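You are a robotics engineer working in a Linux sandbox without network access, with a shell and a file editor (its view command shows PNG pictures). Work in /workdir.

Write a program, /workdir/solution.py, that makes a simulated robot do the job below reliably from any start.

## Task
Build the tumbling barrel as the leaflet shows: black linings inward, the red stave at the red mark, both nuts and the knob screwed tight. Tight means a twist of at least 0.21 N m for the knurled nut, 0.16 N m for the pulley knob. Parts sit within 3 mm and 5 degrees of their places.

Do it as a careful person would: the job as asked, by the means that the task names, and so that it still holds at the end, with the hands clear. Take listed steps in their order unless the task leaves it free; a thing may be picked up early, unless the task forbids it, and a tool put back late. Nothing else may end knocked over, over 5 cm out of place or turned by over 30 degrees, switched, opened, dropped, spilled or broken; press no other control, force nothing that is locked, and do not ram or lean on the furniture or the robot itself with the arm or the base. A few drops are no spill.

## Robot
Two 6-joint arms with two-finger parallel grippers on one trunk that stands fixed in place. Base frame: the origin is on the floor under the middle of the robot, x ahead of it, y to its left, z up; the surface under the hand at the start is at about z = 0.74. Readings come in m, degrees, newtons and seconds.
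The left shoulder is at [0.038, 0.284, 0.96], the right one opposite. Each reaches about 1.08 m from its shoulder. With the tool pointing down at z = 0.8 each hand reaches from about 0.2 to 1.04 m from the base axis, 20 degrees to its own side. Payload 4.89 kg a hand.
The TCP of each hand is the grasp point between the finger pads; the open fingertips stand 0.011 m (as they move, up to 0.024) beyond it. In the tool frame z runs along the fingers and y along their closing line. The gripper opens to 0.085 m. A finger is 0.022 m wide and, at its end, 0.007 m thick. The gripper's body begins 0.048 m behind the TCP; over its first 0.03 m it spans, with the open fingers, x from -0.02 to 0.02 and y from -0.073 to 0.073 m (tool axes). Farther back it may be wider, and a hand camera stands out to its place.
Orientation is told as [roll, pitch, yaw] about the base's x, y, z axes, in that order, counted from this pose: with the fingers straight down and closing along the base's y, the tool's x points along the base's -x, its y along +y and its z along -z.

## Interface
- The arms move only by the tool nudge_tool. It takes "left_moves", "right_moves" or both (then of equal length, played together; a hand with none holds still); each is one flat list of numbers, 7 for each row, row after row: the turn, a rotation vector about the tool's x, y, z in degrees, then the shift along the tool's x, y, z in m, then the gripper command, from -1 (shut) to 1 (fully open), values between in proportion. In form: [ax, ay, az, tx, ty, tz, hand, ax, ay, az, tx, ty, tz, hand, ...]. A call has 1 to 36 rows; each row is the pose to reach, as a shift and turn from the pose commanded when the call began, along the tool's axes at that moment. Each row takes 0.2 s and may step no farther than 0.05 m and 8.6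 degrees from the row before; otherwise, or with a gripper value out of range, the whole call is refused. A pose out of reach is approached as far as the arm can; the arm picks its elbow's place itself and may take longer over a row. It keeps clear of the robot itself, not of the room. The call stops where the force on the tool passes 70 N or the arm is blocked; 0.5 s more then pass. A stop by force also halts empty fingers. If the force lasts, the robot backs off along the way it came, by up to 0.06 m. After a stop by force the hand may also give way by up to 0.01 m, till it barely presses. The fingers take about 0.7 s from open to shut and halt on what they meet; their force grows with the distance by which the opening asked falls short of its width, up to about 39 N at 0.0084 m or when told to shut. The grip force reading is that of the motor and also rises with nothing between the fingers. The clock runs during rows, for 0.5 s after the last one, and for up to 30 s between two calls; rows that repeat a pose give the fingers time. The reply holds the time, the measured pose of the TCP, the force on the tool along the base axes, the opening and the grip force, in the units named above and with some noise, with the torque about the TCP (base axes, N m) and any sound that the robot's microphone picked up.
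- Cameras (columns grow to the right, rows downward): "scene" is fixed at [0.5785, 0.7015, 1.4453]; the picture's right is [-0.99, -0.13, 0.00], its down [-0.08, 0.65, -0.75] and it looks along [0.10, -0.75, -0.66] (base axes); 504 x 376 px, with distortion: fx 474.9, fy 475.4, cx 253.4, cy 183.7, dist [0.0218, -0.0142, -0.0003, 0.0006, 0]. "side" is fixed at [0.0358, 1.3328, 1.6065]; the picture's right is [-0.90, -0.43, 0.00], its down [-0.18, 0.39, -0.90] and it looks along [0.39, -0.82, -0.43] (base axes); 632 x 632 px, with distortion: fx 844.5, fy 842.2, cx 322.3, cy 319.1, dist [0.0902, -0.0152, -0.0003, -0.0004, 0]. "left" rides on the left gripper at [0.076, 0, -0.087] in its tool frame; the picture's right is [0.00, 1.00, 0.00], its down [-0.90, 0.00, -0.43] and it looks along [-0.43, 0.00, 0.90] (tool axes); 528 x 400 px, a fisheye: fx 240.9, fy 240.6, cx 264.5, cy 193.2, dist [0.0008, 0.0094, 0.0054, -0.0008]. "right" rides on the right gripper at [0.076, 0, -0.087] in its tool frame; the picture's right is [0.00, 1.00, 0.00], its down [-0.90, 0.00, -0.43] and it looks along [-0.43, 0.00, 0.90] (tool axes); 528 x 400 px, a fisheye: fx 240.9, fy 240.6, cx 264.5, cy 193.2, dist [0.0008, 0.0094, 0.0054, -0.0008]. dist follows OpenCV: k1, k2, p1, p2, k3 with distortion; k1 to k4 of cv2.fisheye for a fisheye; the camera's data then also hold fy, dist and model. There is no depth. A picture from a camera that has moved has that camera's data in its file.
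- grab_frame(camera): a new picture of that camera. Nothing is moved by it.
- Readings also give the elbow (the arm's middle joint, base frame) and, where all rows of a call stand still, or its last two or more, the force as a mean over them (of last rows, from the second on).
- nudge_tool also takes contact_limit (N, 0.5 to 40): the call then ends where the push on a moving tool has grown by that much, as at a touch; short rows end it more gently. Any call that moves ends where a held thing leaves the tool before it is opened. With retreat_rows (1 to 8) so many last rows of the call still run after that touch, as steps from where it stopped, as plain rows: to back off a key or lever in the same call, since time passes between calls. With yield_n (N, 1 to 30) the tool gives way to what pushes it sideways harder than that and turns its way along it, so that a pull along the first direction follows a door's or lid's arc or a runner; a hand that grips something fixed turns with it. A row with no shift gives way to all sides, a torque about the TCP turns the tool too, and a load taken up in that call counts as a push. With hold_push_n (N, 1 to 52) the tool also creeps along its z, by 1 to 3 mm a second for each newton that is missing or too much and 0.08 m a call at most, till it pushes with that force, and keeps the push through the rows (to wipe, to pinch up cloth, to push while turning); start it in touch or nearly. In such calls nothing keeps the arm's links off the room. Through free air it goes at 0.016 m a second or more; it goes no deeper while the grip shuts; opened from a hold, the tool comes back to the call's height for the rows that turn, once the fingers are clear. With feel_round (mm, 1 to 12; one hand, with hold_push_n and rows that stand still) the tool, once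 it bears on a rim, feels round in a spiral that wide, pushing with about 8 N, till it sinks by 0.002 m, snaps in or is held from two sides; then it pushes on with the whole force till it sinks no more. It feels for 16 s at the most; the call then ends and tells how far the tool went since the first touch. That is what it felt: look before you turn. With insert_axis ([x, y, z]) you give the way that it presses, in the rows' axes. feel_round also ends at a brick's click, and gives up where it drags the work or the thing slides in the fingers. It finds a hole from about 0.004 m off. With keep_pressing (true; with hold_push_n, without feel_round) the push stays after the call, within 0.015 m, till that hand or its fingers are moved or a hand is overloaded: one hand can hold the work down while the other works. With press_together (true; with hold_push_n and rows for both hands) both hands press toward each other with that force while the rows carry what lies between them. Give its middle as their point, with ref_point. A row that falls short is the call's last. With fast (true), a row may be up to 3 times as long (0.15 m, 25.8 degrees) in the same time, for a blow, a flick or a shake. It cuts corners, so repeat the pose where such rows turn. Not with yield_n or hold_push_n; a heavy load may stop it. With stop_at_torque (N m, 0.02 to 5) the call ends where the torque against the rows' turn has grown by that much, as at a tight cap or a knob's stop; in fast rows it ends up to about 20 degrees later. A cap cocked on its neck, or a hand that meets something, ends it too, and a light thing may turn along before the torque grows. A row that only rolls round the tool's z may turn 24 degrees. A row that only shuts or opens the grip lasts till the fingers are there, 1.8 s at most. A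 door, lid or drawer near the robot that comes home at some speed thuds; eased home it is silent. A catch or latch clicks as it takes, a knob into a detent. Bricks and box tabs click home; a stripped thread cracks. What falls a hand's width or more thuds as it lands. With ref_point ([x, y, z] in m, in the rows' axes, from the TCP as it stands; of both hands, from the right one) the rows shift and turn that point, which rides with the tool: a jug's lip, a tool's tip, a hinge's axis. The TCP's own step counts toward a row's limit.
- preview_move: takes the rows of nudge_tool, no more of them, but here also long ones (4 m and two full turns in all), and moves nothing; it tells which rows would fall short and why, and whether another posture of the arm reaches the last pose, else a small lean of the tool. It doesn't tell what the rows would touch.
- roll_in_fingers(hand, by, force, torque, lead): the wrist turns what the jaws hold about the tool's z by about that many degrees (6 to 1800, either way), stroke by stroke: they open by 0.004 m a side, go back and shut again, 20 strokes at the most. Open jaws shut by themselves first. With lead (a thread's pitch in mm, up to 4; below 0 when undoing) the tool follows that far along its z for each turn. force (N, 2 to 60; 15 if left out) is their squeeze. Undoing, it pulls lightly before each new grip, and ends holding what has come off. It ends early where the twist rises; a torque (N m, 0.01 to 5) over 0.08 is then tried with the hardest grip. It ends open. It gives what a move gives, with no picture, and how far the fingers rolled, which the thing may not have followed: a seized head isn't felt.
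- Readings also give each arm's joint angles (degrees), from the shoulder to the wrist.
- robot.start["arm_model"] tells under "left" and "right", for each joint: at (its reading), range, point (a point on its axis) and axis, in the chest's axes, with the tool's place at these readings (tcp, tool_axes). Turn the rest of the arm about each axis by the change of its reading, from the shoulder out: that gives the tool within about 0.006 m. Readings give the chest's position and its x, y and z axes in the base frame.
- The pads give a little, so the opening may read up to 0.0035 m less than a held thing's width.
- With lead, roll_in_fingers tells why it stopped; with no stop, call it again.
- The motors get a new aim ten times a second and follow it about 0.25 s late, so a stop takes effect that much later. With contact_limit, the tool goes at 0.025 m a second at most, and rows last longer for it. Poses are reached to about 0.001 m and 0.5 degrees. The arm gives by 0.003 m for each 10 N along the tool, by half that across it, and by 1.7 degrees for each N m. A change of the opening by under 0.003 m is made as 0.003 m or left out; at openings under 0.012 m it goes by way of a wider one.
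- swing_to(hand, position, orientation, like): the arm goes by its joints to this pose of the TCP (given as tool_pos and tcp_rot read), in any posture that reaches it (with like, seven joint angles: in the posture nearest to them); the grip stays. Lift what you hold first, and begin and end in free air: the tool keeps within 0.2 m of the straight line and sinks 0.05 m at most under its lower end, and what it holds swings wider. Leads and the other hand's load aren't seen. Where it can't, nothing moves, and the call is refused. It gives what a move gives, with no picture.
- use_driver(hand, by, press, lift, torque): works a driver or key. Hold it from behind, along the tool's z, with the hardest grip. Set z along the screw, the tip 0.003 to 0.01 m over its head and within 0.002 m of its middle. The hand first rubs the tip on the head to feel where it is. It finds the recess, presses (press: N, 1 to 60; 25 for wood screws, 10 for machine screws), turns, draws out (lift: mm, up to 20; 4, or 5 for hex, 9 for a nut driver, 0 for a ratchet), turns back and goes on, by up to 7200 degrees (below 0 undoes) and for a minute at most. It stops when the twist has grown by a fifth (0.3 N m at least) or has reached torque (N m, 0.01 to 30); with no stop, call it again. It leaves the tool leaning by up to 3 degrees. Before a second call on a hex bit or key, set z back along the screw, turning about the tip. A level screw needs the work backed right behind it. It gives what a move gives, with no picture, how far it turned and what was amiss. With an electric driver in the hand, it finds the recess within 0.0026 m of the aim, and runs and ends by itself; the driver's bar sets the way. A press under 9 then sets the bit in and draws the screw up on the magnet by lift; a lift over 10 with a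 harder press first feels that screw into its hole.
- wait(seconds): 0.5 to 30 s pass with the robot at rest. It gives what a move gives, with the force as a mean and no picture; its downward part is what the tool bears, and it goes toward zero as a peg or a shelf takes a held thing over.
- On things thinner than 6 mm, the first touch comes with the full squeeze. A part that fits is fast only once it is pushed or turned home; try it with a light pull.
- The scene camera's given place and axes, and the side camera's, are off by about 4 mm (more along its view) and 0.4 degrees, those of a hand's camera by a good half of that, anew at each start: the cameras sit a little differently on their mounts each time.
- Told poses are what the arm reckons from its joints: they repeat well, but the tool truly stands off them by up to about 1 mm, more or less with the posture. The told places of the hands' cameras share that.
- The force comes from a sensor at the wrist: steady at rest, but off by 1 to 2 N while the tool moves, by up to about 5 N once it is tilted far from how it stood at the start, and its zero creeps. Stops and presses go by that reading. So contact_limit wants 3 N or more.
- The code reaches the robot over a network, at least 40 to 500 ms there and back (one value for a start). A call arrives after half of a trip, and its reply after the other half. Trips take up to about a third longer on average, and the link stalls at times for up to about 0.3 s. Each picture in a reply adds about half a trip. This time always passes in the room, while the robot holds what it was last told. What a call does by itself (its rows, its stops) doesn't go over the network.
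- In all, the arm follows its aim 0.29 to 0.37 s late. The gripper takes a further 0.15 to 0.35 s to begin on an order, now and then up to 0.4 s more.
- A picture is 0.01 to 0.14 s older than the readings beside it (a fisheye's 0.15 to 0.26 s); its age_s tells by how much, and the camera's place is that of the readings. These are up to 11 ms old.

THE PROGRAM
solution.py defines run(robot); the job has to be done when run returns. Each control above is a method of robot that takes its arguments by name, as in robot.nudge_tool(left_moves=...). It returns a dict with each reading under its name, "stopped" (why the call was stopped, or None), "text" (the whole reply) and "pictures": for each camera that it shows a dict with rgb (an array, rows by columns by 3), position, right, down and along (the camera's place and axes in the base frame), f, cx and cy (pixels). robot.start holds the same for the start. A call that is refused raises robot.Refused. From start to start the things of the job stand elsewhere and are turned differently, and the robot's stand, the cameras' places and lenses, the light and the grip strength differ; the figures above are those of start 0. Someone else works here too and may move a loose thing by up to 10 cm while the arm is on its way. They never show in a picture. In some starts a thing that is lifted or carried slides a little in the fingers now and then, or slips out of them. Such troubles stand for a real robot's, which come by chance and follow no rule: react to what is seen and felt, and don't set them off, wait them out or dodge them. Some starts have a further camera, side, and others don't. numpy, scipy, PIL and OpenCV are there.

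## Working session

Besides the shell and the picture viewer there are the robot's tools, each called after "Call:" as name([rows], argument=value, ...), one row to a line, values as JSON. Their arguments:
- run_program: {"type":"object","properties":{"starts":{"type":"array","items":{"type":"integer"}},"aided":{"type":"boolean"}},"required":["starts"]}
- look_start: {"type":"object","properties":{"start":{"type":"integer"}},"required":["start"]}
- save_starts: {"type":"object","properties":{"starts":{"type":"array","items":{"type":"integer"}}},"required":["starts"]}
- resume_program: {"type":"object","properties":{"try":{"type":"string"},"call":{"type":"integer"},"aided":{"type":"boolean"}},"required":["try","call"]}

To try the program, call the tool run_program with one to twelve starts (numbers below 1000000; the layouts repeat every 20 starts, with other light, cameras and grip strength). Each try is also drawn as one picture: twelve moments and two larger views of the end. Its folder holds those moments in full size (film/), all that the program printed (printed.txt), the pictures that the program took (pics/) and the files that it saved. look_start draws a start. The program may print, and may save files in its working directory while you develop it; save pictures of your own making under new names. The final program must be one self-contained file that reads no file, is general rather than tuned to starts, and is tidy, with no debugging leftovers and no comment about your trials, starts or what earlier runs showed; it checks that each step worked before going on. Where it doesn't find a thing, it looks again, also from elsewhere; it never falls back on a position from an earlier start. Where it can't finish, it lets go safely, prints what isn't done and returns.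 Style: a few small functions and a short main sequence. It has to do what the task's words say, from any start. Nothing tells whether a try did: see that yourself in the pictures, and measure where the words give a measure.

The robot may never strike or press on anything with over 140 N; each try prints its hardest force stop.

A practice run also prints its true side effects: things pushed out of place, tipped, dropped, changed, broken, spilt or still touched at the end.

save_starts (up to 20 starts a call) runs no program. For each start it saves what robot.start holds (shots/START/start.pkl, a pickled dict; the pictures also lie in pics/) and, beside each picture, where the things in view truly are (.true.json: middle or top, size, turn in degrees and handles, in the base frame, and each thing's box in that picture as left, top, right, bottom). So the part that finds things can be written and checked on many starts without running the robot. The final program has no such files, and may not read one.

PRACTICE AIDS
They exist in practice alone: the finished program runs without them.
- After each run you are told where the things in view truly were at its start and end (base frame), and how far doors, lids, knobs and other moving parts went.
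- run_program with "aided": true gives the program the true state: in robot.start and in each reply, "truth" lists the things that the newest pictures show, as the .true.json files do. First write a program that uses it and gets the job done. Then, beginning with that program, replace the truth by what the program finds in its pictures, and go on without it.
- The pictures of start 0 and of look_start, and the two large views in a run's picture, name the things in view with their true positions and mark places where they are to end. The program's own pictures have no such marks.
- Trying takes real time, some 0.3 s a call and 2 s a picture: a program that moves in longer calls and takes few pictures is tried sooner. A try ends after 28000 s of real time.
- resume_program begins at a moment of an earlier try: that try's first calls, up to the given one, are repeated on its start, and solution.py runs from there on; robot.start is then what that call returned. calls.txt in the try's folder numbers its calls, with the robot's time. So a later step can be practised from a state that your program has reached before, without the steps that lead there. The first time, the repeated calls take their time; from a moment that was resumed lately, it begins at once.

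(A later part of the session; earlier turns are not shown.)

```bash
cd /workdir; cat dev/p2_see.py dev/p3_models.py
```

```text
# ---------------------------------------------------------------- pictures

def fingertip(width):
    """How far the fingertips stand beyond the TCP at this opening."""
    return np.interp(width, [0, 0.028, 0.04, 0.055, 0.07, 0.085], [0.0238, 0.0233, 0.0222, 0.0198, 0.016, 0.0106])


class View:
    """A picture from a hand's camera. Colours are scaled so that the table is about (1, 1, 1)."""

    def __init__(self, arm, picture):
        self.arm, self.lens, self.pose = arm, picture, arm.pose
        self.clear = self.free_of_fingers(arm.width)
        self.rgb = picture["rgb"].astype(np.float32) + 1
        if arm.tint is None:
            arm.tint = self.table_colour()
        self.rgb /= arm.tint
        bare = self.clear & (np.ptp(self.rgb, axis=2) < 0.07 * self.rgb[..., 1]) & (self.rgb[..., 1] > 0.45)
        if bare.sum() > 3000:
            self.rgb /= np.median(self.rgb[bare])

    def camera(self, error=None):
        error = self.arm.camera_error if error is None else error
        axes = tool_axes(self.pose)
        return self.pose[:3] + axes @ (CAMERA_PLACE + error[:3]), axes @ turn(error[3:]) @ CAMERA_AXES

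    def project(self, points, error=None):
        place, axes = self.camera(error)
        x, y, z = np.moveaxis((points - place) @ axes, -1, 0)
        radius = np.hypot(x, y) + 1e-12
        angle = np.arctan2(radius, z)
        scale = angle * np.polyval([*self.lens["dist"][::-1], 1], np.minimum(angle, 1.5) ** 2) / radius
        return np.stack([self.lens["cx"] + self.lens["f"] * x * scale,
                         self.lens["cy"] + self.lens["fy"] * y * scale], -1)

    def free_of_fingers(self, width):
        """The pixels that show neither the gripper nor the lens's black corners."""
        mask = np.zeros(self.lens["rgb"].shape[:2], np.uint8)
        cv2.circle(mask, (round(self.lens["cx"]), round(self.lens["cy"])), 255, 1, -1)
        half, tip = width / 2, fingertip(width)
        pad = [(0.012, y, z) for y in (half - 0.001, half + 0.015) for z in (tip + 0.001, tip - 0.04)]
        link = [(0.02, half - 0.002, tip - 0.038), (0.02, half + 0.032, tip - 0.034),
                (0.02, 0.003, -0.07), (0.02, 0.08, -0.07)]
        body = [(0.022, y, z) for y in (0, 0.06) for z in (-0.046, -0.085)]
        for corners in (pad, link, body):
            for side in (1, -1):
                points = np.vstack([np.multiply(corners, [x, side, 1]) for x in (1, -1)])
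                pixels = self.project(points @ tool_axes(self.pose).T + self.pose[:3])
                cv2.fillConvexPoly(mask, cv2.convexHull(pixels.round().astype(np.int32)), 0)
        mask[[0, 1, -2, -1]] = 0
        mask[:, [0, 1, -2, -1]] = 0
        return mask > 0

    def without(self, solids):
        """This view, less what these convex solids cover."""
        mask = self.clear.astype(np.uint8)
        for corners in solids:
            between = (corners[:, None] + corners[None]).reshape(-1, 3) / 2
            cv2.fillConvexPoly(mask, cv2.convexHull(self.project(between).round().astype(np.int32)), 0)
        view = copy.copy(self)
        view.clear = mask > 0
        return view

    def from_hand(self):
        """This view, for poses that are counted from the hand's."""
        view = copy.copy(self)
        view.pose = np.zeros(6)
        return view

    def sample(self, pixels):
        """Colours at these pixels, and which of them are in clear view."""
        u, v = pixels.reshape(-1, pixels.shape[-2], 2).astype(np.float32).transpose(2, 0, 1)
        colours = cv2.remap(self.rgb, u, v, cv2.INTER_LINEAR).reshape(*pixels.shape[:-1], 3)
        seen = cv2.remap(self.clear.astype(np.uint8), u, v, cv2.INTER_NEAREST).reshape(pixels.shape[:-1])
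        return colours + 1e-3, seen > 0

    def from_above(self, low, high, z, cell):
        """The level plane at height z as a map: places, colours and what is in clear view."""
        x, y = np.meshgrid(*[np.arange(a, b, cell) for a, b in zip(low, high)], indexing="ij")
        points = np.stack([x, y, np.full_like(x, z)], -1)
        return (points[..., :2], *self.sample(self.project(points)))

    def table_colour(self):
        y = np.clip(self.pose[1], -0.3, 0.2)
        _, colours, seen = self.from_above((0.6, y - 0.28), (0.95, y + 0.28), TABLE, 0.004)
        colours = colours[seen & (colours.min(-1) > 50)]
        hue = np.log(colours[:, ::2] / colours[:, 1:2])
        count, red, blue = np.histogram2d(*hue.T, bins=np.arange(-0.8, 0.8, 0.02))
        i, j = np.unravel_index(ndimage.gaussian_filter(count, 1).argmax(), count.shape)
        return np.median(colours[np.abs(hue - [red[i] + 0.01, blue[j] + 0.01]).max(1) < 0.04], axis=0)


def look(arm):
    arm.settle()
    return View(arm, arm.robot.grab_frame(camera=arm.side)["pictures"][arm.side])


# ---------------------------------------------------------------- fitting outlines

# An edge sample is a row: point, direction, the colour that its left side (seen from
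# above) has more of, and whether it shows only when facing (1) or averted from (-1) the camera.
BRIGHT, WARM, RED, BLUE, ANY = np.array([[0.5, 0.4, 0.1], [1, 0, -1], [1, -1, 0], [-0.7, 0, 0.7], [0, 0, 0]])


def edge(start, end, colour, count, shows=0, margin=0.15):
    start, end = np.array(start, float), np.array(end, float)
    way = (end - start) / np.linalg.norm(end - start)
    return np.array([[*(start + (end - start) * s), *way, *colour, shows]
                     for s in np.linspace(margin, 1 - margin, count)])


def polygon(corners, z, colour, count, shows=0, margin=0.15):
    corners = [(x, y, z) for x, y in corners]
    return np.vstack([edge(a, b, colour, count, shows, margin) for a, b in zip(corners, np.roll(corners, -1, 0))])


def rectangle(middle, half, angle=0.0):
    corners = np.multiply([(1, 1), (-1, 1), (-1, -1), (1, -1)], half)
    return corners @ np.array([heading(angle), heading(angle + 90)]) + middle


def circle(radius, z, colour, count, shows=0, middle=(0, 0)):
    return np.array([[*(middle + radius * heading(a)), z, *heading(a + 90), 0, *colour, shows]
                     for a in np.arange(count) * 360 / count])


def shifted(model, pose):
    """A model's edges as they lie when it stands at this pose."""
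    return np.hstack([to_world(pose, model[:, :3]), model[:, 3:6] @ spin(pose).T, model[:, 6:]])


def find_edges(view, model, pose, reach, error):
    """For each sample in view: its row, the pixel of the best edge across it, the way across and the contrast."""
    points, ways = to_world(pose, model[:, :3]), model[:, 3:6] @ spin(pose).T
    facing = np.sum(np.cross(ways, spin(pose)[:, 2]) * (view.camera(error)[0] - points), 1)
    pixels = view.project(points, error)
    along = view.project(points + 1e-4 * ways, error) - pixels
    along /= np.linalg.norm(along, axis=1, keepdims=True)
    across = along[:, ::-1] * [-1, 1]
    steps = np.arange(-reach - 2, reach + 2.01, 0.25)
    grid = pixels[:, None] + steps[:, None] * across[:, None]
    colours, seen = view.sample(np.stack([grid + k * along[:, None] for k in (-1, 0, 1)]))
    slope = -4 * ndimage.gaussian_filter1d(colours.mean(0), 2.4, axis=1, order=1)[:, 7:-7]
    score = np.where(model[:, 6:9].any(1)[:, None], np.einsum("nsc,nc->ns", slope, model[:, 6:9]),
                     np.linalg.norm(slope, axis=2) / 1.7)
    best = score[:, 1:-1].argmax(1) + 1
    before, peak, after = (score[np.arange(len(best)), best + k] for k in (-1, 0, 1))
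    offset = steps[7 + best] + 0.125 * np.clip((before - after) / (before - 2 * peak + after - 1e-9), -2, 2)
    rows = np.flatnonzero((seen[1, :, 8:-8].all(1) | (model is FINGERS)) & (facing * model[:, 9] >= 0))
    return rows, (pixels + offset[:, None] * across)[rows], across[rows], peak[rows]


FINGERS = np.vstack([edge((x, side * y, z), (to_x, side * to_y, to_z), -side * BRIGHT, count, margin=0.25)
                     for side in (1, -1) for x, y, z, to_x, to_y, to_z, count in (
                         (-0.0096, 0.04225, -0.009, 0.0096, 0.04225, -0.009, 5),
                         (0.0096, 0.04225, -0.009, 0.0096, 0.04225, 0.011, 5),
                         (-0.0096, 0.05055, -0.009, -0.0096, 0.04225, -0.009, 3),
                         (-0.0096, 0.05055, 0.003, -0.0096, 0.05055, -0.009, 3))])


def fit(views, model, pose, free=(0, 1, 5), reaches=(5, 3, 1.5), calibrate=False):
    """Lays a model's edges on those in the views, changing the free entries of its pose.

    Returns the pose and the share of the edges in view that then match. With calibrate, the
    camera's mounting error is solved as well, with the open fingers as a second mark.
    """
    state = np.concatenate([pose, views[0].arm.camera_error])
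    free = list(free) + list(range(6, 12)) * calibrate
    scale = np.repeat([0.001, 0.06 / model[:, :3].std(0).max(), 0.001, 0.3], 3)[free]
    start = state[free]
    sights = [(view, model, state[:6]) for view in views] + [(view, FINGERS, view.pose) for view in views] * calibrate

    def misses(change):
        state[free] = start + change * scale
        gaps = [np.sum((view.project(to_world(at, edges[rows, :3]), state[6:]) - pixels) * across, 1) * (contrast > 0.012)
                for (view, edges, at), (rows, pixels, across, contrast) in zip(sights, found)]
        return np.concatenate(gaps + [0.02 * change])

    change = np.zeros(len(free))
    for reach in reaches:
        found = [find_edges(*sight, reach, state[6:]) for sight in sights]
        change = least_squares(misses, change, loss="cauchy", f_scale=max(0.3, reach / 6), max_nfev=30).x
        left = misses(change)[:-len(free)]
    match = np.sum((np.abs(left) < 0.7) & (left != 0)) / max(len(left), min(0.3 * len(model), 40) * len(views))
    if calibrate and match > 0.6:
        views[0].arm.camera_error = state[6:].copy()
    return state[:6].copy(), match


def contrast_at(view, model, pose, shifts, step):
    """For each shift of the pose, how well the colours on both sides of the model's edges agree with it."""
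    points, inward = to_world(pose, model[:, :3]), np.cross([0, 0, 1], model[:, 3:6]) @ spin(pose).T
    (left, seen), (right, _) = [view.sample(view.project(points + side * step * inward + shifts[:, None]))
                                for side in (1, -1)]
    return np.sum(np.clip(np.sum((left - right) * model[:, 6:9], -1), -0.15, 0.15) * seen, 1)


def search(views, model, pose, yaws, span, step=0.004):
    """Tries the model all round this pose, fits it at the likeliest places and returns the best fit."""
    offsets = np.arange(-span, span + step / 2, step)
    shifts = np.stack(np.meshgrid(offsets, offsets, [0.0]), -1).reshape(-1, 3)
    turned = [pose + yaw * YAW for yaw in yaws]
    scores = np.array([sum(contrast_at(view, model[::2], at, shifts, 0.8 * step) for view in views) for at in turned])
    peaks = ndimage.maximum_filter(scores.reshape(len(yaws), len(offsets), -1), 5).reshape(scores.shape) == scores
    likeliest = np.argwhere(peaks)[np.argsort(-scores[peaks])[:4]]
    free = (0, 1, 5) if len(yaws) > 1 else (0, 1)
    return max((fit(views, model, turned[i] + [*shifts[j], 0, 0, 0], free) for i, j in likeliest), key=lambda f: f[1])


# ---------------------------------------------------------------- the parts

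# Heights over the table.
RACK_FLOOR, GROOVE_FLOOR, FOOT_TOP, ROD_TOP, SHAFT_TOP = 0.006, 0.012, 0.03, 0.168, 0.196
PLATE_SEAT, SPACER_SEAT, NUT_SEAT, PULLEY_SEAT, KNOB_SEAT = 0.124, 0.142, 0.1505, 0.166, 0.182
MARK, ROD_SPAN, STAVE_RING, SOCKET_SPAN, PITCH = -67.5, 0.085, 0.0629, 0.03, 0.00125
RACK_BASE = (0, 0.0215), (0.094, 0.0995)
STAVE_SLOTS = [(u, v) for u in (-0.075, -0.025, 0.025, 0.075) for v in (-0.04, 0.04)]
BAR_SLOTS = [(-0.04, 0.105), (0.04, 0.105)]


def octagon(apothem):
    return [apothem / np.cos(np.pi / 8) * heading(a) for a in range(0, 360, 45)]


def disc(radius, height, colour, count=32):
    """The outline of an upright cylinder."""
    return np.vstack([circle(radius, height, colour, count, shows=-1), circle(radius, 0, colour, count, shows=1)])


def post(section, length, chamfer):
    """The corners of an upright prism with chamfered ends, standing on its origin."""
    section = np.array(section)
    end = section - chamfer * np.sign(section)
    rings = (0, end), (chamfer, section), (length - chamfer, section), (length, end)
    return np.array([[*corner, z] for z, ring in rings for corner in ring])


def hue(colours):
    """How much redder than the table, how much bluer, and how bright."""
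    return np.log(colours[..., 0] / colours[..., 1]), np.log(colours[..., 2] / colours[..., 1]), colours[..., 1]


def is_table(red, blue, light):
    return (np.hypot(red, blue) < 0.07) & (light > 0.4)


def is_wood(red, blue, light):
    return (red - blue > 0.18) & (light > 0.25)


def is_red(red, blue, light):
    return (red > 0.5) & (red + blue > 0.3)


# A part's pose is that of the middle of its underside. It looks the same after a turn by its
# period, and is gripped across its width, above the height of its shoulder.
Part = namedtuple("Part", "name radius height coloured edges period width shoulder", defaults=(0, 0))
Post = namedtuple("Post", "name radius height corners edges period width")

FOOT = Part("foot", 0.1, 0.03, is_wood, np.vstack([
    polygon(octagon(0.0571), 0.03, BRIGHT, 8), polygon(octagon(0.0687), 0.03, -BRIGHT, 8),
    *[polygon(rectangle((x, 0), 0.0065), 0.03, -BRIGHT, 3, margin=0.3) for x in (-SOCKET_SPAN, SOCKET_SPAN)],
    polygon(rectangle(0.0833 * heading(MARK), (0.009, 0.016), MARK), 0.03, RED, 4, margin=0.25),
    circle(0.1, 0.03, WARM, 64, shows=-1)]), 360)
ROD_TIPS = np.vstack([circle(0.003, ROD_TOP - 0.001, -WARM, 12, middle=(x, 0)) for x in (-ROD_SPAN, ROD_SPAN)])
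PLATE = Part("top plate", 0.1, 0.018, is_wood, np.vstack([
    circle(0.1, 0.018, WARM, 64, shows=-1), circle(0.0253, 0.018, -WARM, 24, shows=1),
    *[circle(0.00465, 0.018, -BRIGHT, 16, middle=(x, 0)) for x in (-ROD_SPAN, ROD_SPAN)]]), 180, 0.03, 0.023)
RACK = Part("stave holder", 0.095, 0.022, lambda red, blue, light: (blue - red > 0.25) & (light < 0.9),
            polygon(rectangle(*RACK_BASE), 0.022, BLUE, 12, shows=-1), 360)
SPACER = Part("spacer", 0.0104, 0.008, lambda red, blue, light: blue - red > 0.45,
              disc(0.0107, 0.008, 0.7 * BLUE - 0.5 * BRIGHT), 5, 0.0215)
NUT = Part("nut", 0.0133, 0.013, lambda red, blue, light: (red - blue > 0.12) & (light > 0.15) | (light > 1.35),
           np.vstack([disc(0.0133, 0.013, ANY), circle(0.0049, 0.013, -BRIGHT, 16, shows=1)]), 5, 0.0275)
PULLEY = Part("pulley", 0.0275, 0.016, lambda red, blue, light: (blue - red > 0.08) & (blue - red < 0.5) & (light > 0.3),
              np.vstack([circle(0.0279, 0.016, -WARM, 48, shows=-1),
                         polygon(rectangle((0, 0), 0.0065), 0.016, -BRIGHT, 8)]), 90, 0.056)
KNOB = Part("knob", 0.016, 0.018, lambda red, blue, light: (light < 0.4) & (abs(blue - red - 0.15) < 0.3),
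            disc(0.0154, 0.018, -BRIGHT), 5, 0.0335)
STAVE = Post("stave", 0.028, 0.12,
             post([(-0.005, -0.02725), (0.005, -0.02325), (0.005, 0.02325), (-0.005, 0.02725)], 0.12, 0.0015),
             polygon(rectangle((0, 0), (0.005, 0.025)), 0.119, WARM, 3), 360, 0.01)
BAR = Post("lifter bar", 0.009, 0.108, post(rectangle((0, 0), 0.006), 0.108, 0.001),
           polygon(rectangle((0, 0), 0.006), 0.108, BRIGHT, 2, margin=0.3), 180, 0.012)
```

```bash
cd /workdir; cat dev/p4_find.py
```

```text
# ---------------------------------------------------------------- finding things

MAP_LOW, MAP_HIGH, CELL = np.array([0.25, -0.85]), np.array([1.25, 0.6]), 0.0025
PARKING = {"left": (0.35, 0.45), "right": (0.35, -0.35)}
LOOKOUTS = {"left": [(0.6, 0.22), (0.84, 0.2)], "right": [(0.55, -0.33), (0.84, -0.33), (0.8, -0.05), (0.55, 0.0)]}
Block = namedtuple("Block", "pose radius height half", defaults=((0, 0),))


def share(mask, inner, outer):
    """For each cell of a map, the share of a ring round it that lies in the mask."""
    steps = np.arange(-int(outer / CELL), int(outer / CELL) + 1) * CELL
    distance = np.hypot(*np.meshgrid(steps, steps))
    ring = ((distance >= inner) & (distance <= outer)).astype(np.float32)
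    return cv2.filter2D(mask.astype(np.float32), -1, ring / ring.sum(), borderType=cv2.BORDER_CONSTANT)


def spots(views, part):
    """Where a patch of the part's colour and size lies on the table: (score, pose), best first."""
    found = []
    for view in views:
        places, colours, seen = view.from_above(MAP_LOW, MAP_HIGH, TABLE + 0.7 * part.height, CELL)
        inside, around = part.coloured(*hue(colours)) & seen, is_table(*hue(colours)) & seen
        rim = part.radius + 0.003 + 0.3 * part.height
        score = share(inside, 0.4 * part.radius, 0.9 * part.radius) * share(around, rim, rim + 0.008 + 0.1 * rim)
        score = cv2.GaussianBlur(score, (0, 0), 0.1 * part.radius / CELL)
        score /= 1 + 2 * apart(places, view.camera()[0]) ** 2
        for cell in zip(*np.nonzero((score > 0.08) & (score == ndimage.maximum_filter(score, 15)))):
            found.append((score[cell], pose_at(places[cell], TABLE)))
    kept = []
    for score, pose in sorted(found, key=lambda spot: -spot[0]):
        if all(apart(pose, other) > 1.5 * part.radius for _, other in kept):
            kept.append((score, pose))
    return kept


def find_large(views, part, edges, span, least, taken=()):
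    """The pose at which the model fits best, of the free places where the part's colour shows; or None."""
    places = [pose for _, pose in spots(views, part) if all(apart(pose, other) > 0.15 for other in taken)]
    fits = [search([min(views, key=lambda view: apart(view.camera()[0], pose))], edges, pose,
                   range(0, part.period, 5), span) for pose in places[:3]]
    pose, match = max(fits, key=lambda found: found[1], default=(None, 0))
    return pose if match > least else None


def turned_to_mark(views, foot):
    """Of the eight turns at which the foot's groove looks the same, the one that has the red mark in its place."""
    mark = [(*(radius * heading(MARK + angle)), FOOT_TOP) for radius in (0.08, 0.087) for angle in (-6, 0, 6)]

    def redness(pose):
        samples = [view.sample(view.project(to_world(pose, mark))) for view in views]
        return sum(np.sum(is_red(*hue(colours)) & seen) for colours, seen in samples)

    return max((foot + 45 * eighth * YAW for eighth in range(8)), key=redness)


def gap_to(block, points):
    local = (points - block.pose[:3]) @ spin(block.pose)
    aside = np.linalg.norm(np.maximum(np.abs(local[..., :2]) - block.half, 0), axis=-1) - block.radius
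    return np.hypot(np.maximum(aside, 0), np.maximum(local[..., 2] - block.height, 0))


class Bench:
    """What is known of the table and of the things on it."""

    def __init__(self):
        self.foot = self.rack = self.stray = None
        self.stock = [(BAR, pose_at(slot, RACK_FLOOR)) for slot in BAR_SLOTS]
        self.stock += [(STAVE, pose_at(slot, RACK_FLOOR)) for slot in STAVE_SLOTS]
        self.wanted = [PLATE, SPACER, SPACER, NUT, NUT, PULLEY, KNOB]
        self.loose, self.built, self.ever_bare, self.attempt = [], [], False, 0

    def has(self, seat):
        return any(taken is seat for _, taken in self.built)

    def rack_edges(self):
        return np.vstack([RACK.edges] + [shifted(kind.edges, slot) for kind, slot in self.stock])

    def barrel_edges(self):
        """The foot's edges; once the top plate is on, its own and those of the topmost parts on it."""
        parts = [(kind, seat) for kind, seat in self.built if isinstance(kind, Part)]
        edges = np.zeros((0, 10)) if parts else np.vstack([FOOT.edges, ROD_TIPS]) if self.built else FOOT.edges
        for kind, seat in parts:
            edges = np.vstack([edges[apart(edges, seat) > kind.radius + 0.001], shifted(kind.edges, seat)])
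        return edges

    def posts(self):
        """The corners of each stave and bar that hides some of the foot."""
        if any(kind is PLATE for kind, _ in self.built):
            return []
        return [to_world(compose(self.foot, seat), kind.corners) for kind, seat in self.built]

    def blocks(self, but=None):
        """Simple solids that cover the known things."""
        things = [(kind, compose(self.rack, slot)) for kind, slot in self.stock] + self.loose + [(FOOT, self.foot)]
        things += [(kind, compose(self.foot, seat)) for kind, seat in self.built]
        blocks = [Block(pose, kind.radius, kind.height) if isinstance(kind, Part)
                  else Block(pose, 0, kind.height, kind.corners.max(0)[:2]) for kind, pose in things if pose is not but]
        blocks += [Block(pose, 0.026, 0.072) for kind, pose in things if pose is not but and kind is PLATE]
        blocks += [Block(compose(self.foot, pose_at((x, 0), 0)), 0.005, ROD_TOP) for x in (-ROD_SPAN, ROD_SPAN)]
        return blocks + [Block(compose(self.rack, pose_at(RACK_BASE[0], 0)), 0, RACK.height, RACK_BASE[1])]

    def room(self, points, but=None, over=0):
        """How far each point is from the nearest thing that stands on the table and is over so high."""
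        cells = np.moveaxis((points[..., :2] - MAP_LOW) / CELL, -1, 0)
        to_tall = ndimage.map_coordinates(self.to_tall, cells, order=0, mode="nearest")
        return np.min([to_tall] + [gap_to(block, points) for block in self.blocks(but) if block.height > over], 0)

    def ground(self, places, radius):
        """The height of the highest thing within this radius of each place."""
        points = np.insert(places[..., :2], 2, TABLE, -1)
        return np.max([(block.pose[2] + block.height - TABLE) * (gap_to(block, points) < radius)
                       for block in self.blocks()], 0)

    def read_large(self, views):
        """Finds the foot and the stave holder, if they are not known yet. Returns whether both are."""
        if self.foot is None:
            foot = find_large(views, FOOT, FOOT.edges, 0.012, 0.5)
            self.foot = None if foot is None else turned_to_mark(views, foot)
        if self.rack is None:
            self.rack = find_large(views, RACK, self.rack_edges(), 0.072, 0.27)
        return self.foot is not None and self.rack is not None

    def read_loose(self, views):
        """Finds the parts that still lie on the table. Each place goes to the part that suits it best."""
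        plate = find_large(views, PLATE, PLATE.edges, 0.012, 0.38, [self.foot]) if PLATE in self.wanted else None
        self.loose = [] if plate is None else [(PLATE, plate)]
        found = [(score, part, pose) for part in (SPACER, NUT, PULLEY, KNOB) if part in self.wanted
                 for score, pose in spots(views, part) if score > 0.35 and apart(pose, self.foot) > 0.1]
        for _, part, pose in sorted(found, key=lambda spot: -spot[0]):
            if sum(kind is part for kind, _ in self.loose) < self.wanted.count(part) \
                    and all(apart(pose, other) > max(kind.radius, part.radius) for kind, other in self.loose):
                self.loose.append((part, pose))

    def read_table(self, views):
        """Finds the table's front and right edges, and where tall things such as the leaflet stand."""
        maps = [view.from_above(MAP_LOW, MAP_HIGH, TABLE, CELL) for view in views]
        bare = np.any([is_table(*hue(colours)) & seen for _, colours, seen in maps], 0)
        labels, _ = ndimage.label(ndimage.binary_opening(bare, iterations=3))
        self.ever_bare |= labels == np.bincount(labels[labels > 0]).argmax()
        self.front, self.wall = MAP_LOW + CELL * np.array([np.argmax(self.ever_bare.sum(k) > 80) for k in (1, 0)])
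        points = np.insert(maps[0][0], 2, TABLE, -1)
        unknown = ~self.ever_bare & (points[..., 0] > self.front)
        unknown &= np.min([gap_to(block, points) for block in self.blocks()], 0) > 0.015
        self.to_tall = CELL * ndimage.distance_transform_edt(ndimage.distance_transform_edt(unknown) * CELL < 0.02) - 0.02


def park(arm):
    arm.travel(pose_at(PARKING[arm.side], 1.06), 1.06)


def overview(arm, again=0):
    """Views of the table from above; from other places each time that it is taken again."""
    views, yaw = [], (0, 70, -70, 140)[again % 4]
    for x, y in LOOKOUTS[arm.side]:
        arm.travel(arm.within_reach(pose_at((x, y + 0.07 * (again % 4) * arm.inward), 1.06, yaw)), 1.06)
        views.append(look(arm))
    return views


def survey(left, right, bench):
    """Finds everything on the table."""
    for again in range(3):
        views = overview(left, again)
        park(left)
        views += overview(right, again)
        if bench.read_large(views):
            bench.read_loose(views)
            bench.read_table(views)
            right.wall = bench.wall
            return
        park(right)
    raise Trouble("the barrel's foot or the stave holder is not to be seen")


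def look_over(arm, bench, again=0):
    views = overview(arm, again)
    bench.read_loose(views)
    bench.read_table(views)


def place_of(arm, bench, part):
    """Where such a part lies; the table is looked over again while none is known."""
    for again in range(4):
        known = [pose for kind, pose in bench.loose if kind is part]
        if known:
            return min(known, key=lambda pose: apart(pose, arm.base))
        look_over(arm, bench, again)
    raise Trouble(f"the {part.name} is not to be seen")


def carried_solids(arm):
    """The corners of what the hand holds."""
    if arm.load is None:
        return []
    kind, held = arm.load
    corners = kind.corners if isinstance(kind, Post) else post(octagon(kind.radius), kind.height + 0.001, 0)
    return [to_world(compose(arm.pose, held), corners)]


def measure_barrel(arm, bench, calibrate=False):
    """Looks at the barrel from three sides and updates its pose. Calibrating also measures the camera's mount."""
    if calibrate:
        arm.opening = 0.085
    for _ in range(3):
        views, middle = [], bearing(bench.foot[:3] - arm.base)
        for turned, z, ahead in ((-85, 0.94, 0.03), (0, 1.02, -0.06), (85, 0.94, 0.03)):
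            z, ahead = (z, ahead) if calibrate else (1.05, -0.04)
            arm.travel(arm.within_reach(pose_at(bench.foot[:2] + ahead * heading(middle + turned), z, middle + turned)), z)
            views.append(look(arm).without(carried_solids(arm)))
        pose, match = fit([view.without(bench.posts()) for view in views], bench.barrel_edges(), bench.foot,
                          reaches=(14, 9, 5, 3, 1.5, 1.5) if calibrate else (5, 3, 1.5), calibrate=calibrate)
        if match > (0.6 if calibrate else 0.4) and apart(pose, bench.foot) < 0.02:
            bench.foot = pose
            return
        bench.foot, _ = search(views, bench.barrel_edges(), bench.foot, range(-20, 21, 5), 0.12)
    raise Trouble("the barrel is not to be seen")


def barrel_has_moved(bench, view):
    pose, match = fit([view.without(carried_solids(view.arm) + bench.posts())], bench.barrel_edges(), bench.foot)
    return match < 0.3 or apart(pose, bench.foot) > 0.0018 or abs(pose[5] - bench.foot[5]) > 2.5


def measure_rack(arm, bench):
    """Looks down at the stave holder and updates its pose."""
    for again in range(4):
        yaw = (0, 0, 90, -90)[again]
        arm.travel(arm.within_reach(pose_at(bench.rack[:2] + 0.05 * heading(yaw), 1.02, yaw)))
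        view = look(arm)
        pose, match = fit([view], bench.rack_edges(), bench.rack, reaches=(6, 4, 2.5, 1.5))
        if match > 0.35:
            bench.rack = pose
            return
        pose, match = search([view], bench.rack_edges(), bench.rack, range(-45, 46, 5), 0.12)
        if match > 0.27:
            bench.rack = pose
    raise Trouble("the stave holder is not to be seen")


def read_staves(arm, bench):
    """Looks at the staves from one side. Puts the red one first and notes which way each black lining faces."""
    arm.travel(arm.within_reach(arm.easiest(compose(bench.rack, pose_at((-0.1, 0), 0.28)))))
    view = look(arm)

    def colour(slot, x, z):
        points = to_world(compose(bench.rack, slot), [(x, y, z) for y in np.linspace(-0.015, 0.015, 7)])
        return hue(np.median(view.sample(view.project(points))[0], 0))

    slots = sorted((pose_at(slot, RACK_FLOOR) for slot in STAVE_SLOTS), key=lambda slot: -colour(slot, 0, 0.12)[0])
    slots[1:] = sorted(slots[1:], key=lambda slot: apart(compose(bench.rack, slot), bench.foot))
    if not is_red(*colour(slots[0], 0, 0.12)):
        raise Trouble("the red stave is not to be seen")
    faces = [colour(slot, -0.005, 0.1) for slot in slots]
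    bench.stock[2:] = [(STAVE, slot + 180 * YAW * (red - blue < 0.3)) for slot, (red, blue, _) in zip(slots, faces)]


def has_slid(view):
    """Whether the held part has moved in the fingers."""
    part, held = view.arm.load
    return abs(fit([view.from_hand()], part.edges, held, (0,), (7, 3, 1.5))[0][0] - held[0]) > 0.0023


def slide_of_post(view):
    """How far the held post has slid across and along the fingers, going by the edges of its two ends."""
    kind, held = view.arm.load
    view, rings = view.from_hand(), to_world(held, kind.corners).reshape(4, 4, 3)
    shifts = np.mgrid[-32:33, 0:1, -120:13].reshape(3, -1).T * 0.00025
    unmoved = np.linalg.norm(shifts, axis=1) < 0.0015
    score = 0.25 * unmoved
    for ring, side, weight in ((0, 1, 1), (2, 1, 0.4), (3, 1, 0.6), (3, -1, 1)):
        ends = sorted(rings[ring], key=lambda corner: side * corner[0])[:2]
        pixels = view.project(np.linspace(*ends, 9)[2:-2] + shifts[:, None])
        step = np.linalg.norm(np.log(view.sample(pixels + (0, 1))[0] / view.sample(pixels - (0, 1))[0]).mean(1), axis=1)
        score += weight * step / (step + 0.2)
    slide = shifts[score.argmax()]
    return slide * (np.linalg.norm(slide) > 0.0025)


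def views_round(arm, place, again=0):
    """Views of a place from above and from four sides."""
    arm.opening, views = 0.085, []
    for turned, back in ((-135, 0.09), (-45, 0.09), (0, -0.06), (45, 0.09), (135, 0.09)):
        yaw = arm.swing(place) + turned + 20 * (0, 1, -1)[again % 3]
        arm.travel(arm.within_reach(pose_at(place[:2] - back * heading(yaw), 0.98, yaw)), 0.98)
        views.append(look(arm))
    return views
```

```bash
cd /workdir; cat dev/p5_hand.py dev/p6_steps.py
```

```text
# ---------------------------------------------------------------- picking up and putting down

def clearance(arm, bench, pose, opening, but):
    """How far the hand and wrist keep from the table and all but one thing on it; -1 if out of reach."""
    joints = arm.wrist(pose)
    if joints is None or arm.wrist(backed(pose, 0.06)) is None:
        return -1
    half, tip = opening / 2, fingertip(opening)
    fingers = [(x, side * (half + 0.006), tip - 0.008, 0.008) for x in (-0.005, 0.005) for side in (1, -1)]
    fingers += [(0, side * (half + 0.012), tip - 0.035, 0.018) for side in (1, -1)]
    body = [(0, y, -0.065, 0.024) for y in (-0.052, 0, 0.052)] + [(0, 0, z, 0.04) for z in (-0.11, -0.15, -0.19)]
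    spheres = np.array(fingers + body + [(0.077, 0, -0.103, 0.03), (-0.04, 0, -0.105, 0.026)])
    points = np.vstack([spheres[:, :3] @ tool_axes(pose).T + pose[:3], joints])
    room = np.minimum(bench.room(points, but), points[:, 1] - bench.wall)
    room[len(fingers):] = np.minimum(room, points[:, 2] - TABLE)[len(fingers):]
    return np.min(room - [*spheres[:, 3], 0.06, 0.06, 0.06])


def best_of(arm, bench, poses, opening, but):
    """Of these tool poses, the one with room enough that twists the wrist least, and its clearance."""
    rated = [(pose, clearance(arm, bench, pose, opening, but)) for pose in map(arm.easiest, poses)]
    return max(rated, key=lambda option: min(option[1], 0.02) - 2e-5 * abs(option[0][5] - arm.swing(option[0])))


def grasp_at(part, pose, yaw, lean):
    """The tool pose that has the part between the pads, with the fingertips just over its shoulder."""
    tip, leant = fingertip(part.width), pose_at((0, 0), 0, 0, (0, lean))
    pad = to_world(leant, [0.011 * lean / 45, 0, 0.005 - tip])
    height = part.shoulder + 0.0015 + np.abs(heading(lean)) @ [tip, 0.011]
    return compose(pose_at(pose, TABLE + height, yaw), leant - [pad[0], 0, 0, 0, 0, 0])


def plan_grasp(arm, bench, part, pose):
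    """A grasp from straight above, or a leaning one where reach or room ask for it."""
    options = []
    for lean in (0, 15, 25, 35):
        yaws = pose[5] + np.array([-90, 90]) if part is PLATE and not lean else range(0, 360, 10)
        poses = [grasp_at(part, pose, yaw, side) for yaw in yaws for side in {lean, -lean}]
        options.append(best_of(arm, bench, poses, part.width + 0.022, pose))
        if options[-1][1] > 0.006:
            break
    grasp, room = max(options, key=lambda option: option[1])
    if room < -0.003:
        raise Trouble(f"there is no room to take the {part.name}")
    return grasp


def sight(view, part, pose):
    """The exact pose of a part that lies near this one; None if it is not there."""
    yaws = range(-10, 11, 5) if part is PLATE else range(0, part.period, 5)
    pose, match = search([view], part.edges, pose, yaws, 0.012, 0.002)
    ring = circle(0.65 * part.radius, part.height, ANY, 24)[:, :3]
    colours, seen = view.sample(view.project(to_world(pose, ring)))
    return pose if match > 0.35 and np.sum(part.coloured(*hue(colours)) & seen) > 0.4 * seen.sum() else None


def close_on(arm, kind, grasp, pose):
    """Goes down to the grasp, grips the thing that stands at this pose and lifts it a little."""
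    arm.go(backed(grasp, 0.045 if isinstance(kind, Post) else 0.03))
    if arm.feel(grasp, step=0.005, limit=8):
        raise Trouble(f"something is in the way to the {kind.name}")
    if abs(arm.grip(0) - kind.width) > 0.003:
        raise Trouble(f"the fingers missed the {kind.name}")
    held = compose(inverse(arm.pose), pose)
    arm.load = kind, held * [1, 0, 1, 1, 1, 1]
    arm.go(grasp + 0.025 * UP, step=0.01)


def pick_up(arm, bench, part, pose):
    """Takes the part that was seen at this pose from the table."""
    grasp = plan_grasp(arm, bench, part, pose)
    bench.loose = [item for item in bench.loose if item[1] is not pose]
    arm.opening = part.width + 0.022
    arm.travel(backed(grasp, 0.06))
    seen = sight(look(arm), part, pose)
    if seen is None:
        raise Trouble(f"the {part.name} is no longer where it was")
    close_on(arm, part, grasp + pose_at(seen - pose, 0), seen)


def let_go(arm, spread=0.014):
    arm.grip(arm.width + spread)
    arm.load = None
    arm.go(arm.within_reach(backed(arm.aim, 0.05)))


def free_spot(arm, bench, part, near, avoid=()):
    """The nearest bare place with room to work at."""
    steps = np.arange(-0.4, 0.41, 0.01)
    points = np.stack(np.meshgrid(near[0] + steps, near[1] + steps, [TABLE]), -1).reshape(-1, 3)
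    room = np.min([bench.room(points)] + [gap_to(block, points) for block in avoid], 0) - part.radius
    good = (points[:, 0] > bench.front + part.radius + 0.025) & (points[:, 1] > bench.wall + 0.21)
    good &= (apart(points, arm.base) > 0.36) & (apart(points, arm.base) < 0.84) & (points[:, 1] < 0.35)
    return points[np.argmax(np.minimum(room, 0.07) - 0.02 * apart(points, near) - ~good)]


def set_aside(arm, bench, avoid=()):
    """Puts the held part down at a free place."""
    part, held = arm.load
    pose = compose(arm.aim, held)
    pose = pose_at(free_spot(arm, bench, part, pose, avoid), TABLE, pose[5])
    poses = [compose(pose + yaw * YAW, inverse(held)) for yaw in range(0, 360, 15)]
    target, _ = best_of(arm, bench, poses, part.width + 0.014, None)
    arm.travel(target + 0.025 * UP)
    arm.feel(target - 0.004 * UP)
    bench.loose.append((part, pose_at(compose(arm.pose, held), TABLE, compose(arm.pose, held)[5])))
    let_go(arm)


def fetch(arm, bench, part):
    """Gets a part into the upright hand; one that had to be taken at a lean is first put somewhere better."""
    for _ in range(3):
        pick_up(arm, bench, part, place_of(arm, bench, part))
        if np.linalg.norm(arm.aim[3:5]) < 5:
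            return
        set_aside(arm, bench)
        pick_up(arm, bench, *bench.loose[-1])
        if np.linalg.norm(arm.aim[3:5]) < 5:
            return
    raise Trouble(f"the {part.name} cannot be taken from above")


def draw_post(arm, bench, kind, slot, seat):
    """Takes a stave or bar from its slot, from the side that suits its seat in the foot."""
    goal = compose(bench.foot, seat)
    side = -90 if abs(wrap(goal[5] - 90 - arm.swing(goal))) < 90 or kind is BAR else 90
    grip = compose(slot, pose_at((0, 0), kind.height - 0.011, side))
    arm.opening = kind.width + 0.016
    arm.travel(arm.within_reach(arm.easiest(compose(bench.rack, grip)) + 0.073 * UP), 0.96)
    pose, match = fit([look(arm)], bench.rack_edges(), bench.rack)
    if match < 0.25 or apart(pose, bench.rack) > 0.003:
        raise Trouble("the stave holder is no longer where it was")
    close_on(arm, kind, arm.easiest(compose(bench.rack, grip)), compose(bench.rack, slot))
    arm.load = kind, compose(inverse(grip), slot)
    bench.stock = [item for item in bench.stock if item[1] is not slot]


def route(arm, bench, start, goal):
    """A level way for a post that keeps off tall things, the table's edge and the limit of the arm's reach."""
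    steps = np.arange(-90, 91) * 0.005
    points = np.stack(np.meshgrid(goal[0] + steps, goal[1] + steps, [TABLE], indexing="ij"), -1)[:, :, 0]
    room = np.minimum(bench.room(points, over=FOOT_TOP), bench.room(points, over=np.inf) - 0.05)
    price = (0.02 / np.maximum(room - 0.036, 0.001)) ** 2
    price += 100 * np.maximum(bench.front + 0.09 - points[..., 0], 0) + 1000 * (apart(points, arm.base) > 0.895)
    cost, lengths = np.where(apart(points, goal) < 0.001, 0, np.inf), np.hypot(*np.mgrid[-1:2, -1:2])
    for _ in range(200):
        cost = np.minimum(cost, ndimage.grey_erosion(cost, structure=-lengths) + price)
    cells = [np.array(np.unravel_index(apart(points, start).argmin(), cost.shape))]
    while cost[tuple(cells[-1])] > 0:
        i, j = cells[-1] - 1
        cells.append(cells[-1] - 1 + np.unravel_index((cost[i:i + 3, j:j + 3] + lengths + 1e9 * (lengths == 0)).argmin(), (3, 3)))
    places = ndimage.uniform_filter1d(points[tuple(np.transpose(cells))][:, :2], 3, axis=0, mode="nearest")
    return np.vstack([start[:2], places[2:-2:2], goal[:2]])


def tool_at(arm, pose):
    """The tool pose that has the held thing at this pose."""
    return compose(pose, inverse(arm.load[1]))


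def carry_post(arm, bench, goal):
    """Takes the held post to this pose, low down, so that it cannot fall far. Returns the last view.

    Before the post passes over anything higher, it is checked how it sits in the fingers.
    """
    kind, start = arm.load[0], compose(arm.aim, arm.load[1])
    places = route(arm, bench, start, goal)
    way = np.linspace(pose_at(start, goal[2], start[5]), goal, len(places))
    way[:, :2] = places
    stops = sorted({0, *np.flatnonzero(np.diff(bench.ground(places, kind.radius + 0.003)) > 0.004), len(way) - 1})
    for first, last in zip([0] + stops, stops):
        if arm.feel(*[tool_at(arm, pose) for pose in way[first:last + 1]], step=0.015):
            raise Trouble(f"something is in the way of the {kind.name}")
        view = look(arm)
        arm.load = kind, arm.load[1] + np.pad(slide_of_post(view), (0, 3))
        if abs(arm.load[1][0]) > 0.007 or arm.load[1][2] + kind.height < -0.004:
            raise Trouble(f"the {kind.name} has slid too far in the fingers")
    return view


# ---------------------------------------------------------------- fitting and screwing

def tool_for(arm, bench, seat, roll=0):
    """The tool pose that brings the held thing to its seat in the barrel, with the wrist near this roll."""
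    kind, held = arm.load
    poses = [arm.easiest(compose(compose(bench.foot, seat + yaw * YAW), inverse(held))) for yaw in range(0, 360, kind.period)]
    return min(poses, key=lambda pose: abs(pose[5] - arm.swing(pose) - roll))


def line_up(arm, bench, seat, height, roll=0):
    """Carries the held thing over its seat and makes sure of the barrel's place. Returns the tool pose at the seat."""
    target = tool_for(arm, bench, seat, roll)
    arm.travel(arm.within_reach(target + (height - target[2]) * UP), height)
    view = look(arm)
    if bench.attempt < 3 and has_slid(view):
        raise Trouble(f"the {arm.load[0].name} has slid in the fingers")
    if arm.load[0] is not PLATE and barrel_has_moved(bench, view):
        measure_barrel(arm, bench)
        target = tool_for(arm, bench, seat, roll)
        arm.travel(arm.within_reach(target + (height - target[2]) * UP), height)
    return target


def press_home(arm, target, slack=0.002):
    """Lowers the held thing until it rests at the target; where it catches on a rim, feels for the way in."""
    kind = arm.load[0]
    for spiral in (0, 0, 0, 3, 6):
        if spiral:
            arm.play([arm.aim] * 3, hold_push_n=8, feel_round=spiral)
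        arm.feel(arm.aim + (target[2] - 0.004 - arm.aim[2]) * UP)
        if abs(arm.width - kind.width) > 0.003:
            break
        if arm.pose[2] < target[2] + slack:
            return
    raise Trouble(f"the {kind.name} does not go home")


def roll_down(arm, part, by, step, **options):
    """Turns the gripped part clockwise and follows its thread; takes a new grip first if the wrist is at its end.

    Returns how far the hand turned and whether the twist stopped it.
    """
    if arm.aim[5] - min(by, 54) < arm.swing(arm.aim) - 155:
        arm.grip(part.width + 0.009)
        arm.go(arm.aim + (arm.swing(arm.aim) + 155 - arm.aim[5]) * YAW, roll=23.5)
        arm.settle()
        if abs(arm.grip(0) - part.width) > 0.003:
            raise Trouble(f"the fingers missed the {part.name}")
    start = arm.aim
    by = min(by, start[5] - arm.swing(start) + 155)
    stopped = arm.play(arm.rows_to(start - by * (YAW + PITCH / 360 * UP), roll=step), **options)
    return start[5] - arm.aim[5], "torque" in (stopped or "")


def run_down(arm, part):
    """Gives the part the five turns for which it runs free, or fewer if it resists."""
    left, stops = 5 * 360, 0
    while left > 1 and stops < 3:
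        turned, stopped = roll_down(arm, part, left, 23.5, stop_at_torque=0.15)
        left, stops = left - turned, stops + stopped


def tighten(arm, part, twist, beyond=0):
    """Turns the part on until it resists with this twist, then by up to so many degrees more, as long as it yields."""
    for _ in range(60):
        if roll_down(arm, part, 54, 3, stop_at_torque=twist)[1] or arm.twist > twist:
            break
    else:
        raise Trouble(f"the {part.name} does not get tight")
    for _ in range(beyond // 6):
        roll_down(arm, part, 6, 6)
        if arm.twist > 1.4 * twist:
            break


# ---------------------------------------------------------------- the steps

def bring_foot_near(left, right, bench):
    """Slides the foot to where both hands can work over it, if it stands too far away."""
    def reach(places):
        return np.maximum(apart(places, left.base), apart(places, right.base))

    measure_barrel(right, bench, calibrate=True)
    while reach(bench.foot) > 0.795:
        steps = np.arange(-0.2, 0.2, 0.005)
        goals = bench.foot[:3] + np.stack(np.meshgrid(steps, steps, [0.0]), -1).reshape(-1, 3)
        goals = goals[(reach(goals) < 0.785) & (goals[:, 0] > bench.front + 0.105)]
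        ways = np.linspace(bench.foot[:3], goals, 6)[1:]
        large = [block for block in bench.blocks(bench.foot) if block.radius > 0.09 or any(block.half)]
        room = np.min([gap_to(block, ways) for block in large], (0, 1)) - 0.1
        crowd = sum(apart(ways, pose).min(0) < 0.15 for part, pose in bench.loose if part is not PLATE)
        best = np.argmax(10 * np.minimum(room, 0.03) - apart(goals, bench.foot) - 0.03 * crowd)
        in_the_way = [item for item in bench.loose if item[0] is not PLATE and apart(ways[:, best], item[1]).min() < 0.15]
        for part, pose in in_the_way:
            pick_up(right, bench, part, pose)
            set_aside(right, bench, [Block(pose_at(place, TABLE), 0.1, 0.1) for place in ways[:, best]])
        if in_the_way:
            measure_barrel(right, bench)
        slide_foot(right, bench, goals[best])
        measure_barrel(right, bench, calibrate=True)


def slide_foot(arm, bench, goal):
    """Slides the foot over the table, with one finger in its groove and one on its rim."""
    grips = [compose(bench.foot, pose_at(0.085 * heading(angle), 0.0465, angle + side))
             for angle in (-112.5, -67.5, 67.5, 112.5) for side in (-90, 90)]
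    shift = pose_at(goal[:2] - bench.foot[:2], 0)
    ahead = [grip for grip in grips if (grip - bench.foot) @ shift > 0]
    grip, room = best_of(arm, bench, ahead, 0.037, bench.foot)
    arm.opening = 0.037
    arm.travel(grip + 0.03 * UP)
    if barrel_has_moved(bench, look(arm)) or arm.feel(grip, step=0.004, limit=8) or abs(arm.grip(0) - 0.0305) > 0.003:
        raise Trouble("the fingers missed the foot's rim")
    arm.go(grip + shift, step=0.01)
    bench.foot = bench.foot + shift
    let_go(arm, 0.0065)


def set_post(arm, bench, kind, seat):
    """Moves a bar or stave from the holder to its seat. A stave comes in from outside, between its neighbours."""
    draw_post(arm, bench, *bench.stock[0], seat)
    # The way in leans away from the nearer rod.
    way_in = bench.foot[5] + seat[5] + 180 + 11 * np.sign(seat[0] * seat[1])
    outside = pose_at(0.045 * heading(way_in), 0) * (kind is STAVE)
    over = (FOOT_TOP - GROOVE_FLOOR + 0.008) * UP
    goal = compose(tool_for(arm, bench, seat), arm.load[1])
    if barrel_has_moved(bench, carry_post(arm, bench, goal + over + outside)):
        raise Trouble("the barrel is no longer where it was")
    target = tool_at(arm, goal)
    if arm.feel(target + over + outside, target + over, step=0.005):
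        raise Trouble(f"something is in the way of the {kind.name}")
    arm.settle()
    press_home(arm, target, 0.008)
    bench.built.append((kind, seat))
    let_go(arm, 0.01)


def put_on(arm, bench, part, seat):
    """Fetches a part and lowers it over the rods or the shaft. A nut or knob is run down most of its thread."""
    mouth = SHAFT_TOP if part is PULLEY or part is KNOB else ROD_TOP
    thread = 6 * PITCH * (part is NUT or part is KNOB)
    if part is PLATE:
        measure_barrel(arm, bench)
    fetch(arm, bench, part)
    target = line_up(arm, bench, seat, 1.0, 150 * (thread > 0))
    arm.go(target + (mouth + 0.006 - seat[2]) * UP)
    arm.settle()
    press_home(arm, target + thread * UP)
    arm.load = None
    bench.wanted.remove(part)
    bench.built.append((part, seat))
    if thread:
        run_down(arm, part)
    let_go(arm)


def screw_home(arm, bench, part, seat, twist, beyond):
    """Takes hold of a nut or knob on its thread and tightens it."""
    for _ in range(2):
        grasp = grasp_at(part, compose(bench.foot, seat), 0, 0) + seat[2] * UP
        grasp[5] = arm.swing(grasp) + 155
        arm.opening = part.width + 0.014
        arm.travel(arm.within_reach(grasp + 0.08 * UP), 0.99)
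        if not barrel_has_moved(bench, look(arm)):
            break
        measure_barrel(arm, bench)
    arm.go(grasp + 0.03 * UP)
    arm.settle()
    if arm.feel(grasp, step=0.005, limit=8) or abs(arm.grip(0) - part.width) > 0.003:
        raise Trouble(f"the fingers missed the {part.name}")
    tighten(arm, part, twist, beyond)
    let_go(arm)


def turn_to_posts(left, right, bench):
    park(right)
    left.opening = 0.085
    measure_barrel(left, bench, calibrate=True)
    measure_rack(left, bench)
    read_staves(left, bench)


def plan(left, right, bench):
    """The job as a list of steps: what each is called, the arm that does it, the seat that it fills and the call."""
    def fit_part(part, seat):
        return f"the {part.name}", right, seat, lambda: put_on(right, bench, part, seat)

    def fit_post(kind, seat):
        return f"a {kind.name}", left, seat, lambda: set_post(left, bench, kind, seat)

    def turn_tight(part, seat, twist, beyond=0):
        return f"tightening the {part.name}", right, None, lambda: screw_home(right, bench, part, seat, twist, beyond)

    rods = (-ROD_SPAN, ROD_SPAN)
    nuts, knob = [pose_at((x, 0), NUT_SEAT) for x in rods], pose_at((0, 0), KNOB_SEAT)
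    return [
        ("finding the parts", right, None, lambda: survey(left, right, bench)),
        ("bringing the foot within reach", right, None, lambda: bring_foot_near(left, right, bench)),
        ("finding the staves", left, None, lambda: turn_to_posts(left, right, bench)),
        *[fit_post(BAR, pose_at((x, 0), GROOVE_FLOOR, 90)) for x in (-SOCKET_SPAN, SOCKET_SPAN)],
        *[fit_post(STAVE, pose_at(STAVE_RING * heading(a), GROOVE_FLOOR, a + 180)) for a in MARK + 45 * np.arange(8)],
        ("clearing the left hand", left, None, lambda: park(left)),
        fit_part(PLATE, pose_at((0, 0), PLATE_SEAT)),
        *[fit_part(SPACER, pose_at((x, 0), SPACER_SEAT)) for x in rods],
        *[fit_part(NUT, seat) for seat in nuts],
        # By turns, since a nut that is tight on one side alone tips the top plate.
        *[turn_tight(NUT, seat, 0.11) for seat in nuts],
        *[turn_tight(NUT, seat, 0.245, 60) for seat in nuts + nuts[:1]],
        fit_part(PULLEY, pose_at((0, 0), PULLEY_SEAT)),
        fit_part(KNOB, knob),
        *[turn_tight(KNOB, knob, 0.2, 30)] * 2,
        ("clearing the right hand", right, None, lambda: park(right))]


def get_clear(arm, bench):
    """Lifts the hand clear after a step that went wrong, and puts aside any small part that it holds."""
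    arm.play([arm.aim] * 3)
    if arm.load is not None and abs(arm.width - arm.load[0].width) > 0.003:
        arm.load = None
    if arm.load is None and arm.opening < arm.width + 0.003:
        arm.grip(arm.width + 0.012)
    arm.go(arm.within_reach(arm.aim + 0.03 * UP), step=0.01)
    arm.travel(arm.within_reach(pose_at(arm.aim, 1.05, arm.aim[5])), 1.05)
    if arm.load is not None and isinstance(arm.load[0], Part):
        set_aside(arm, bench)


def recover(arm, bench):
    """Gets the hand clear and looks at things anew."""
    get_clear(arm, bench)
    arm.opening = 0.085
    measure_barrel(arm, bench)
    if arm.side == "right":
        look_over(arm, bench)
    elif bench.stock:
        measure_rack(arm, bench)


def carry_out(step, bench):
    """Does a step, trying again where it goes wrong. Returns whether it is done."""
    name, arm, seat, action = step
    for bench.attempt in range(7):
        try:
            if bench.attempt and bench.foot is not None:
                recover(arm, bench)
            if not bench.has(seat):
                action()
            return True
        except (Trouble, arm.robot.Refused) as trouble:
            print(f"Trouble with {name}: {trouble}.")
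    return False


def give_up(arm, bench):
    """Puts down what the hand holds and takes it out of the way."""
    for action in (lambda: get_clear(arm, bench), lambda: arm.load and set_aside(arm, bench), lambda: park(arm)):
        try:
            action()
        except (Trouble, arm.robot.Refused) as trouble:
            print(f"Trouble with clearing the hand: {trouble}.")


def run(robot):
    left, right, bench = Arm(robot, "left"), Arm(robot, "right"), Bench()
    steps = plan(left, right, bench)
    for index, step in enumerate(steps):
        if not carry_out(step, bench):
            give_up(step[1], bench)
            print(f"Not done: {', '.join(name for name, *_ in steps[index:])}.")
            return
    print("The barrel is built.")
```

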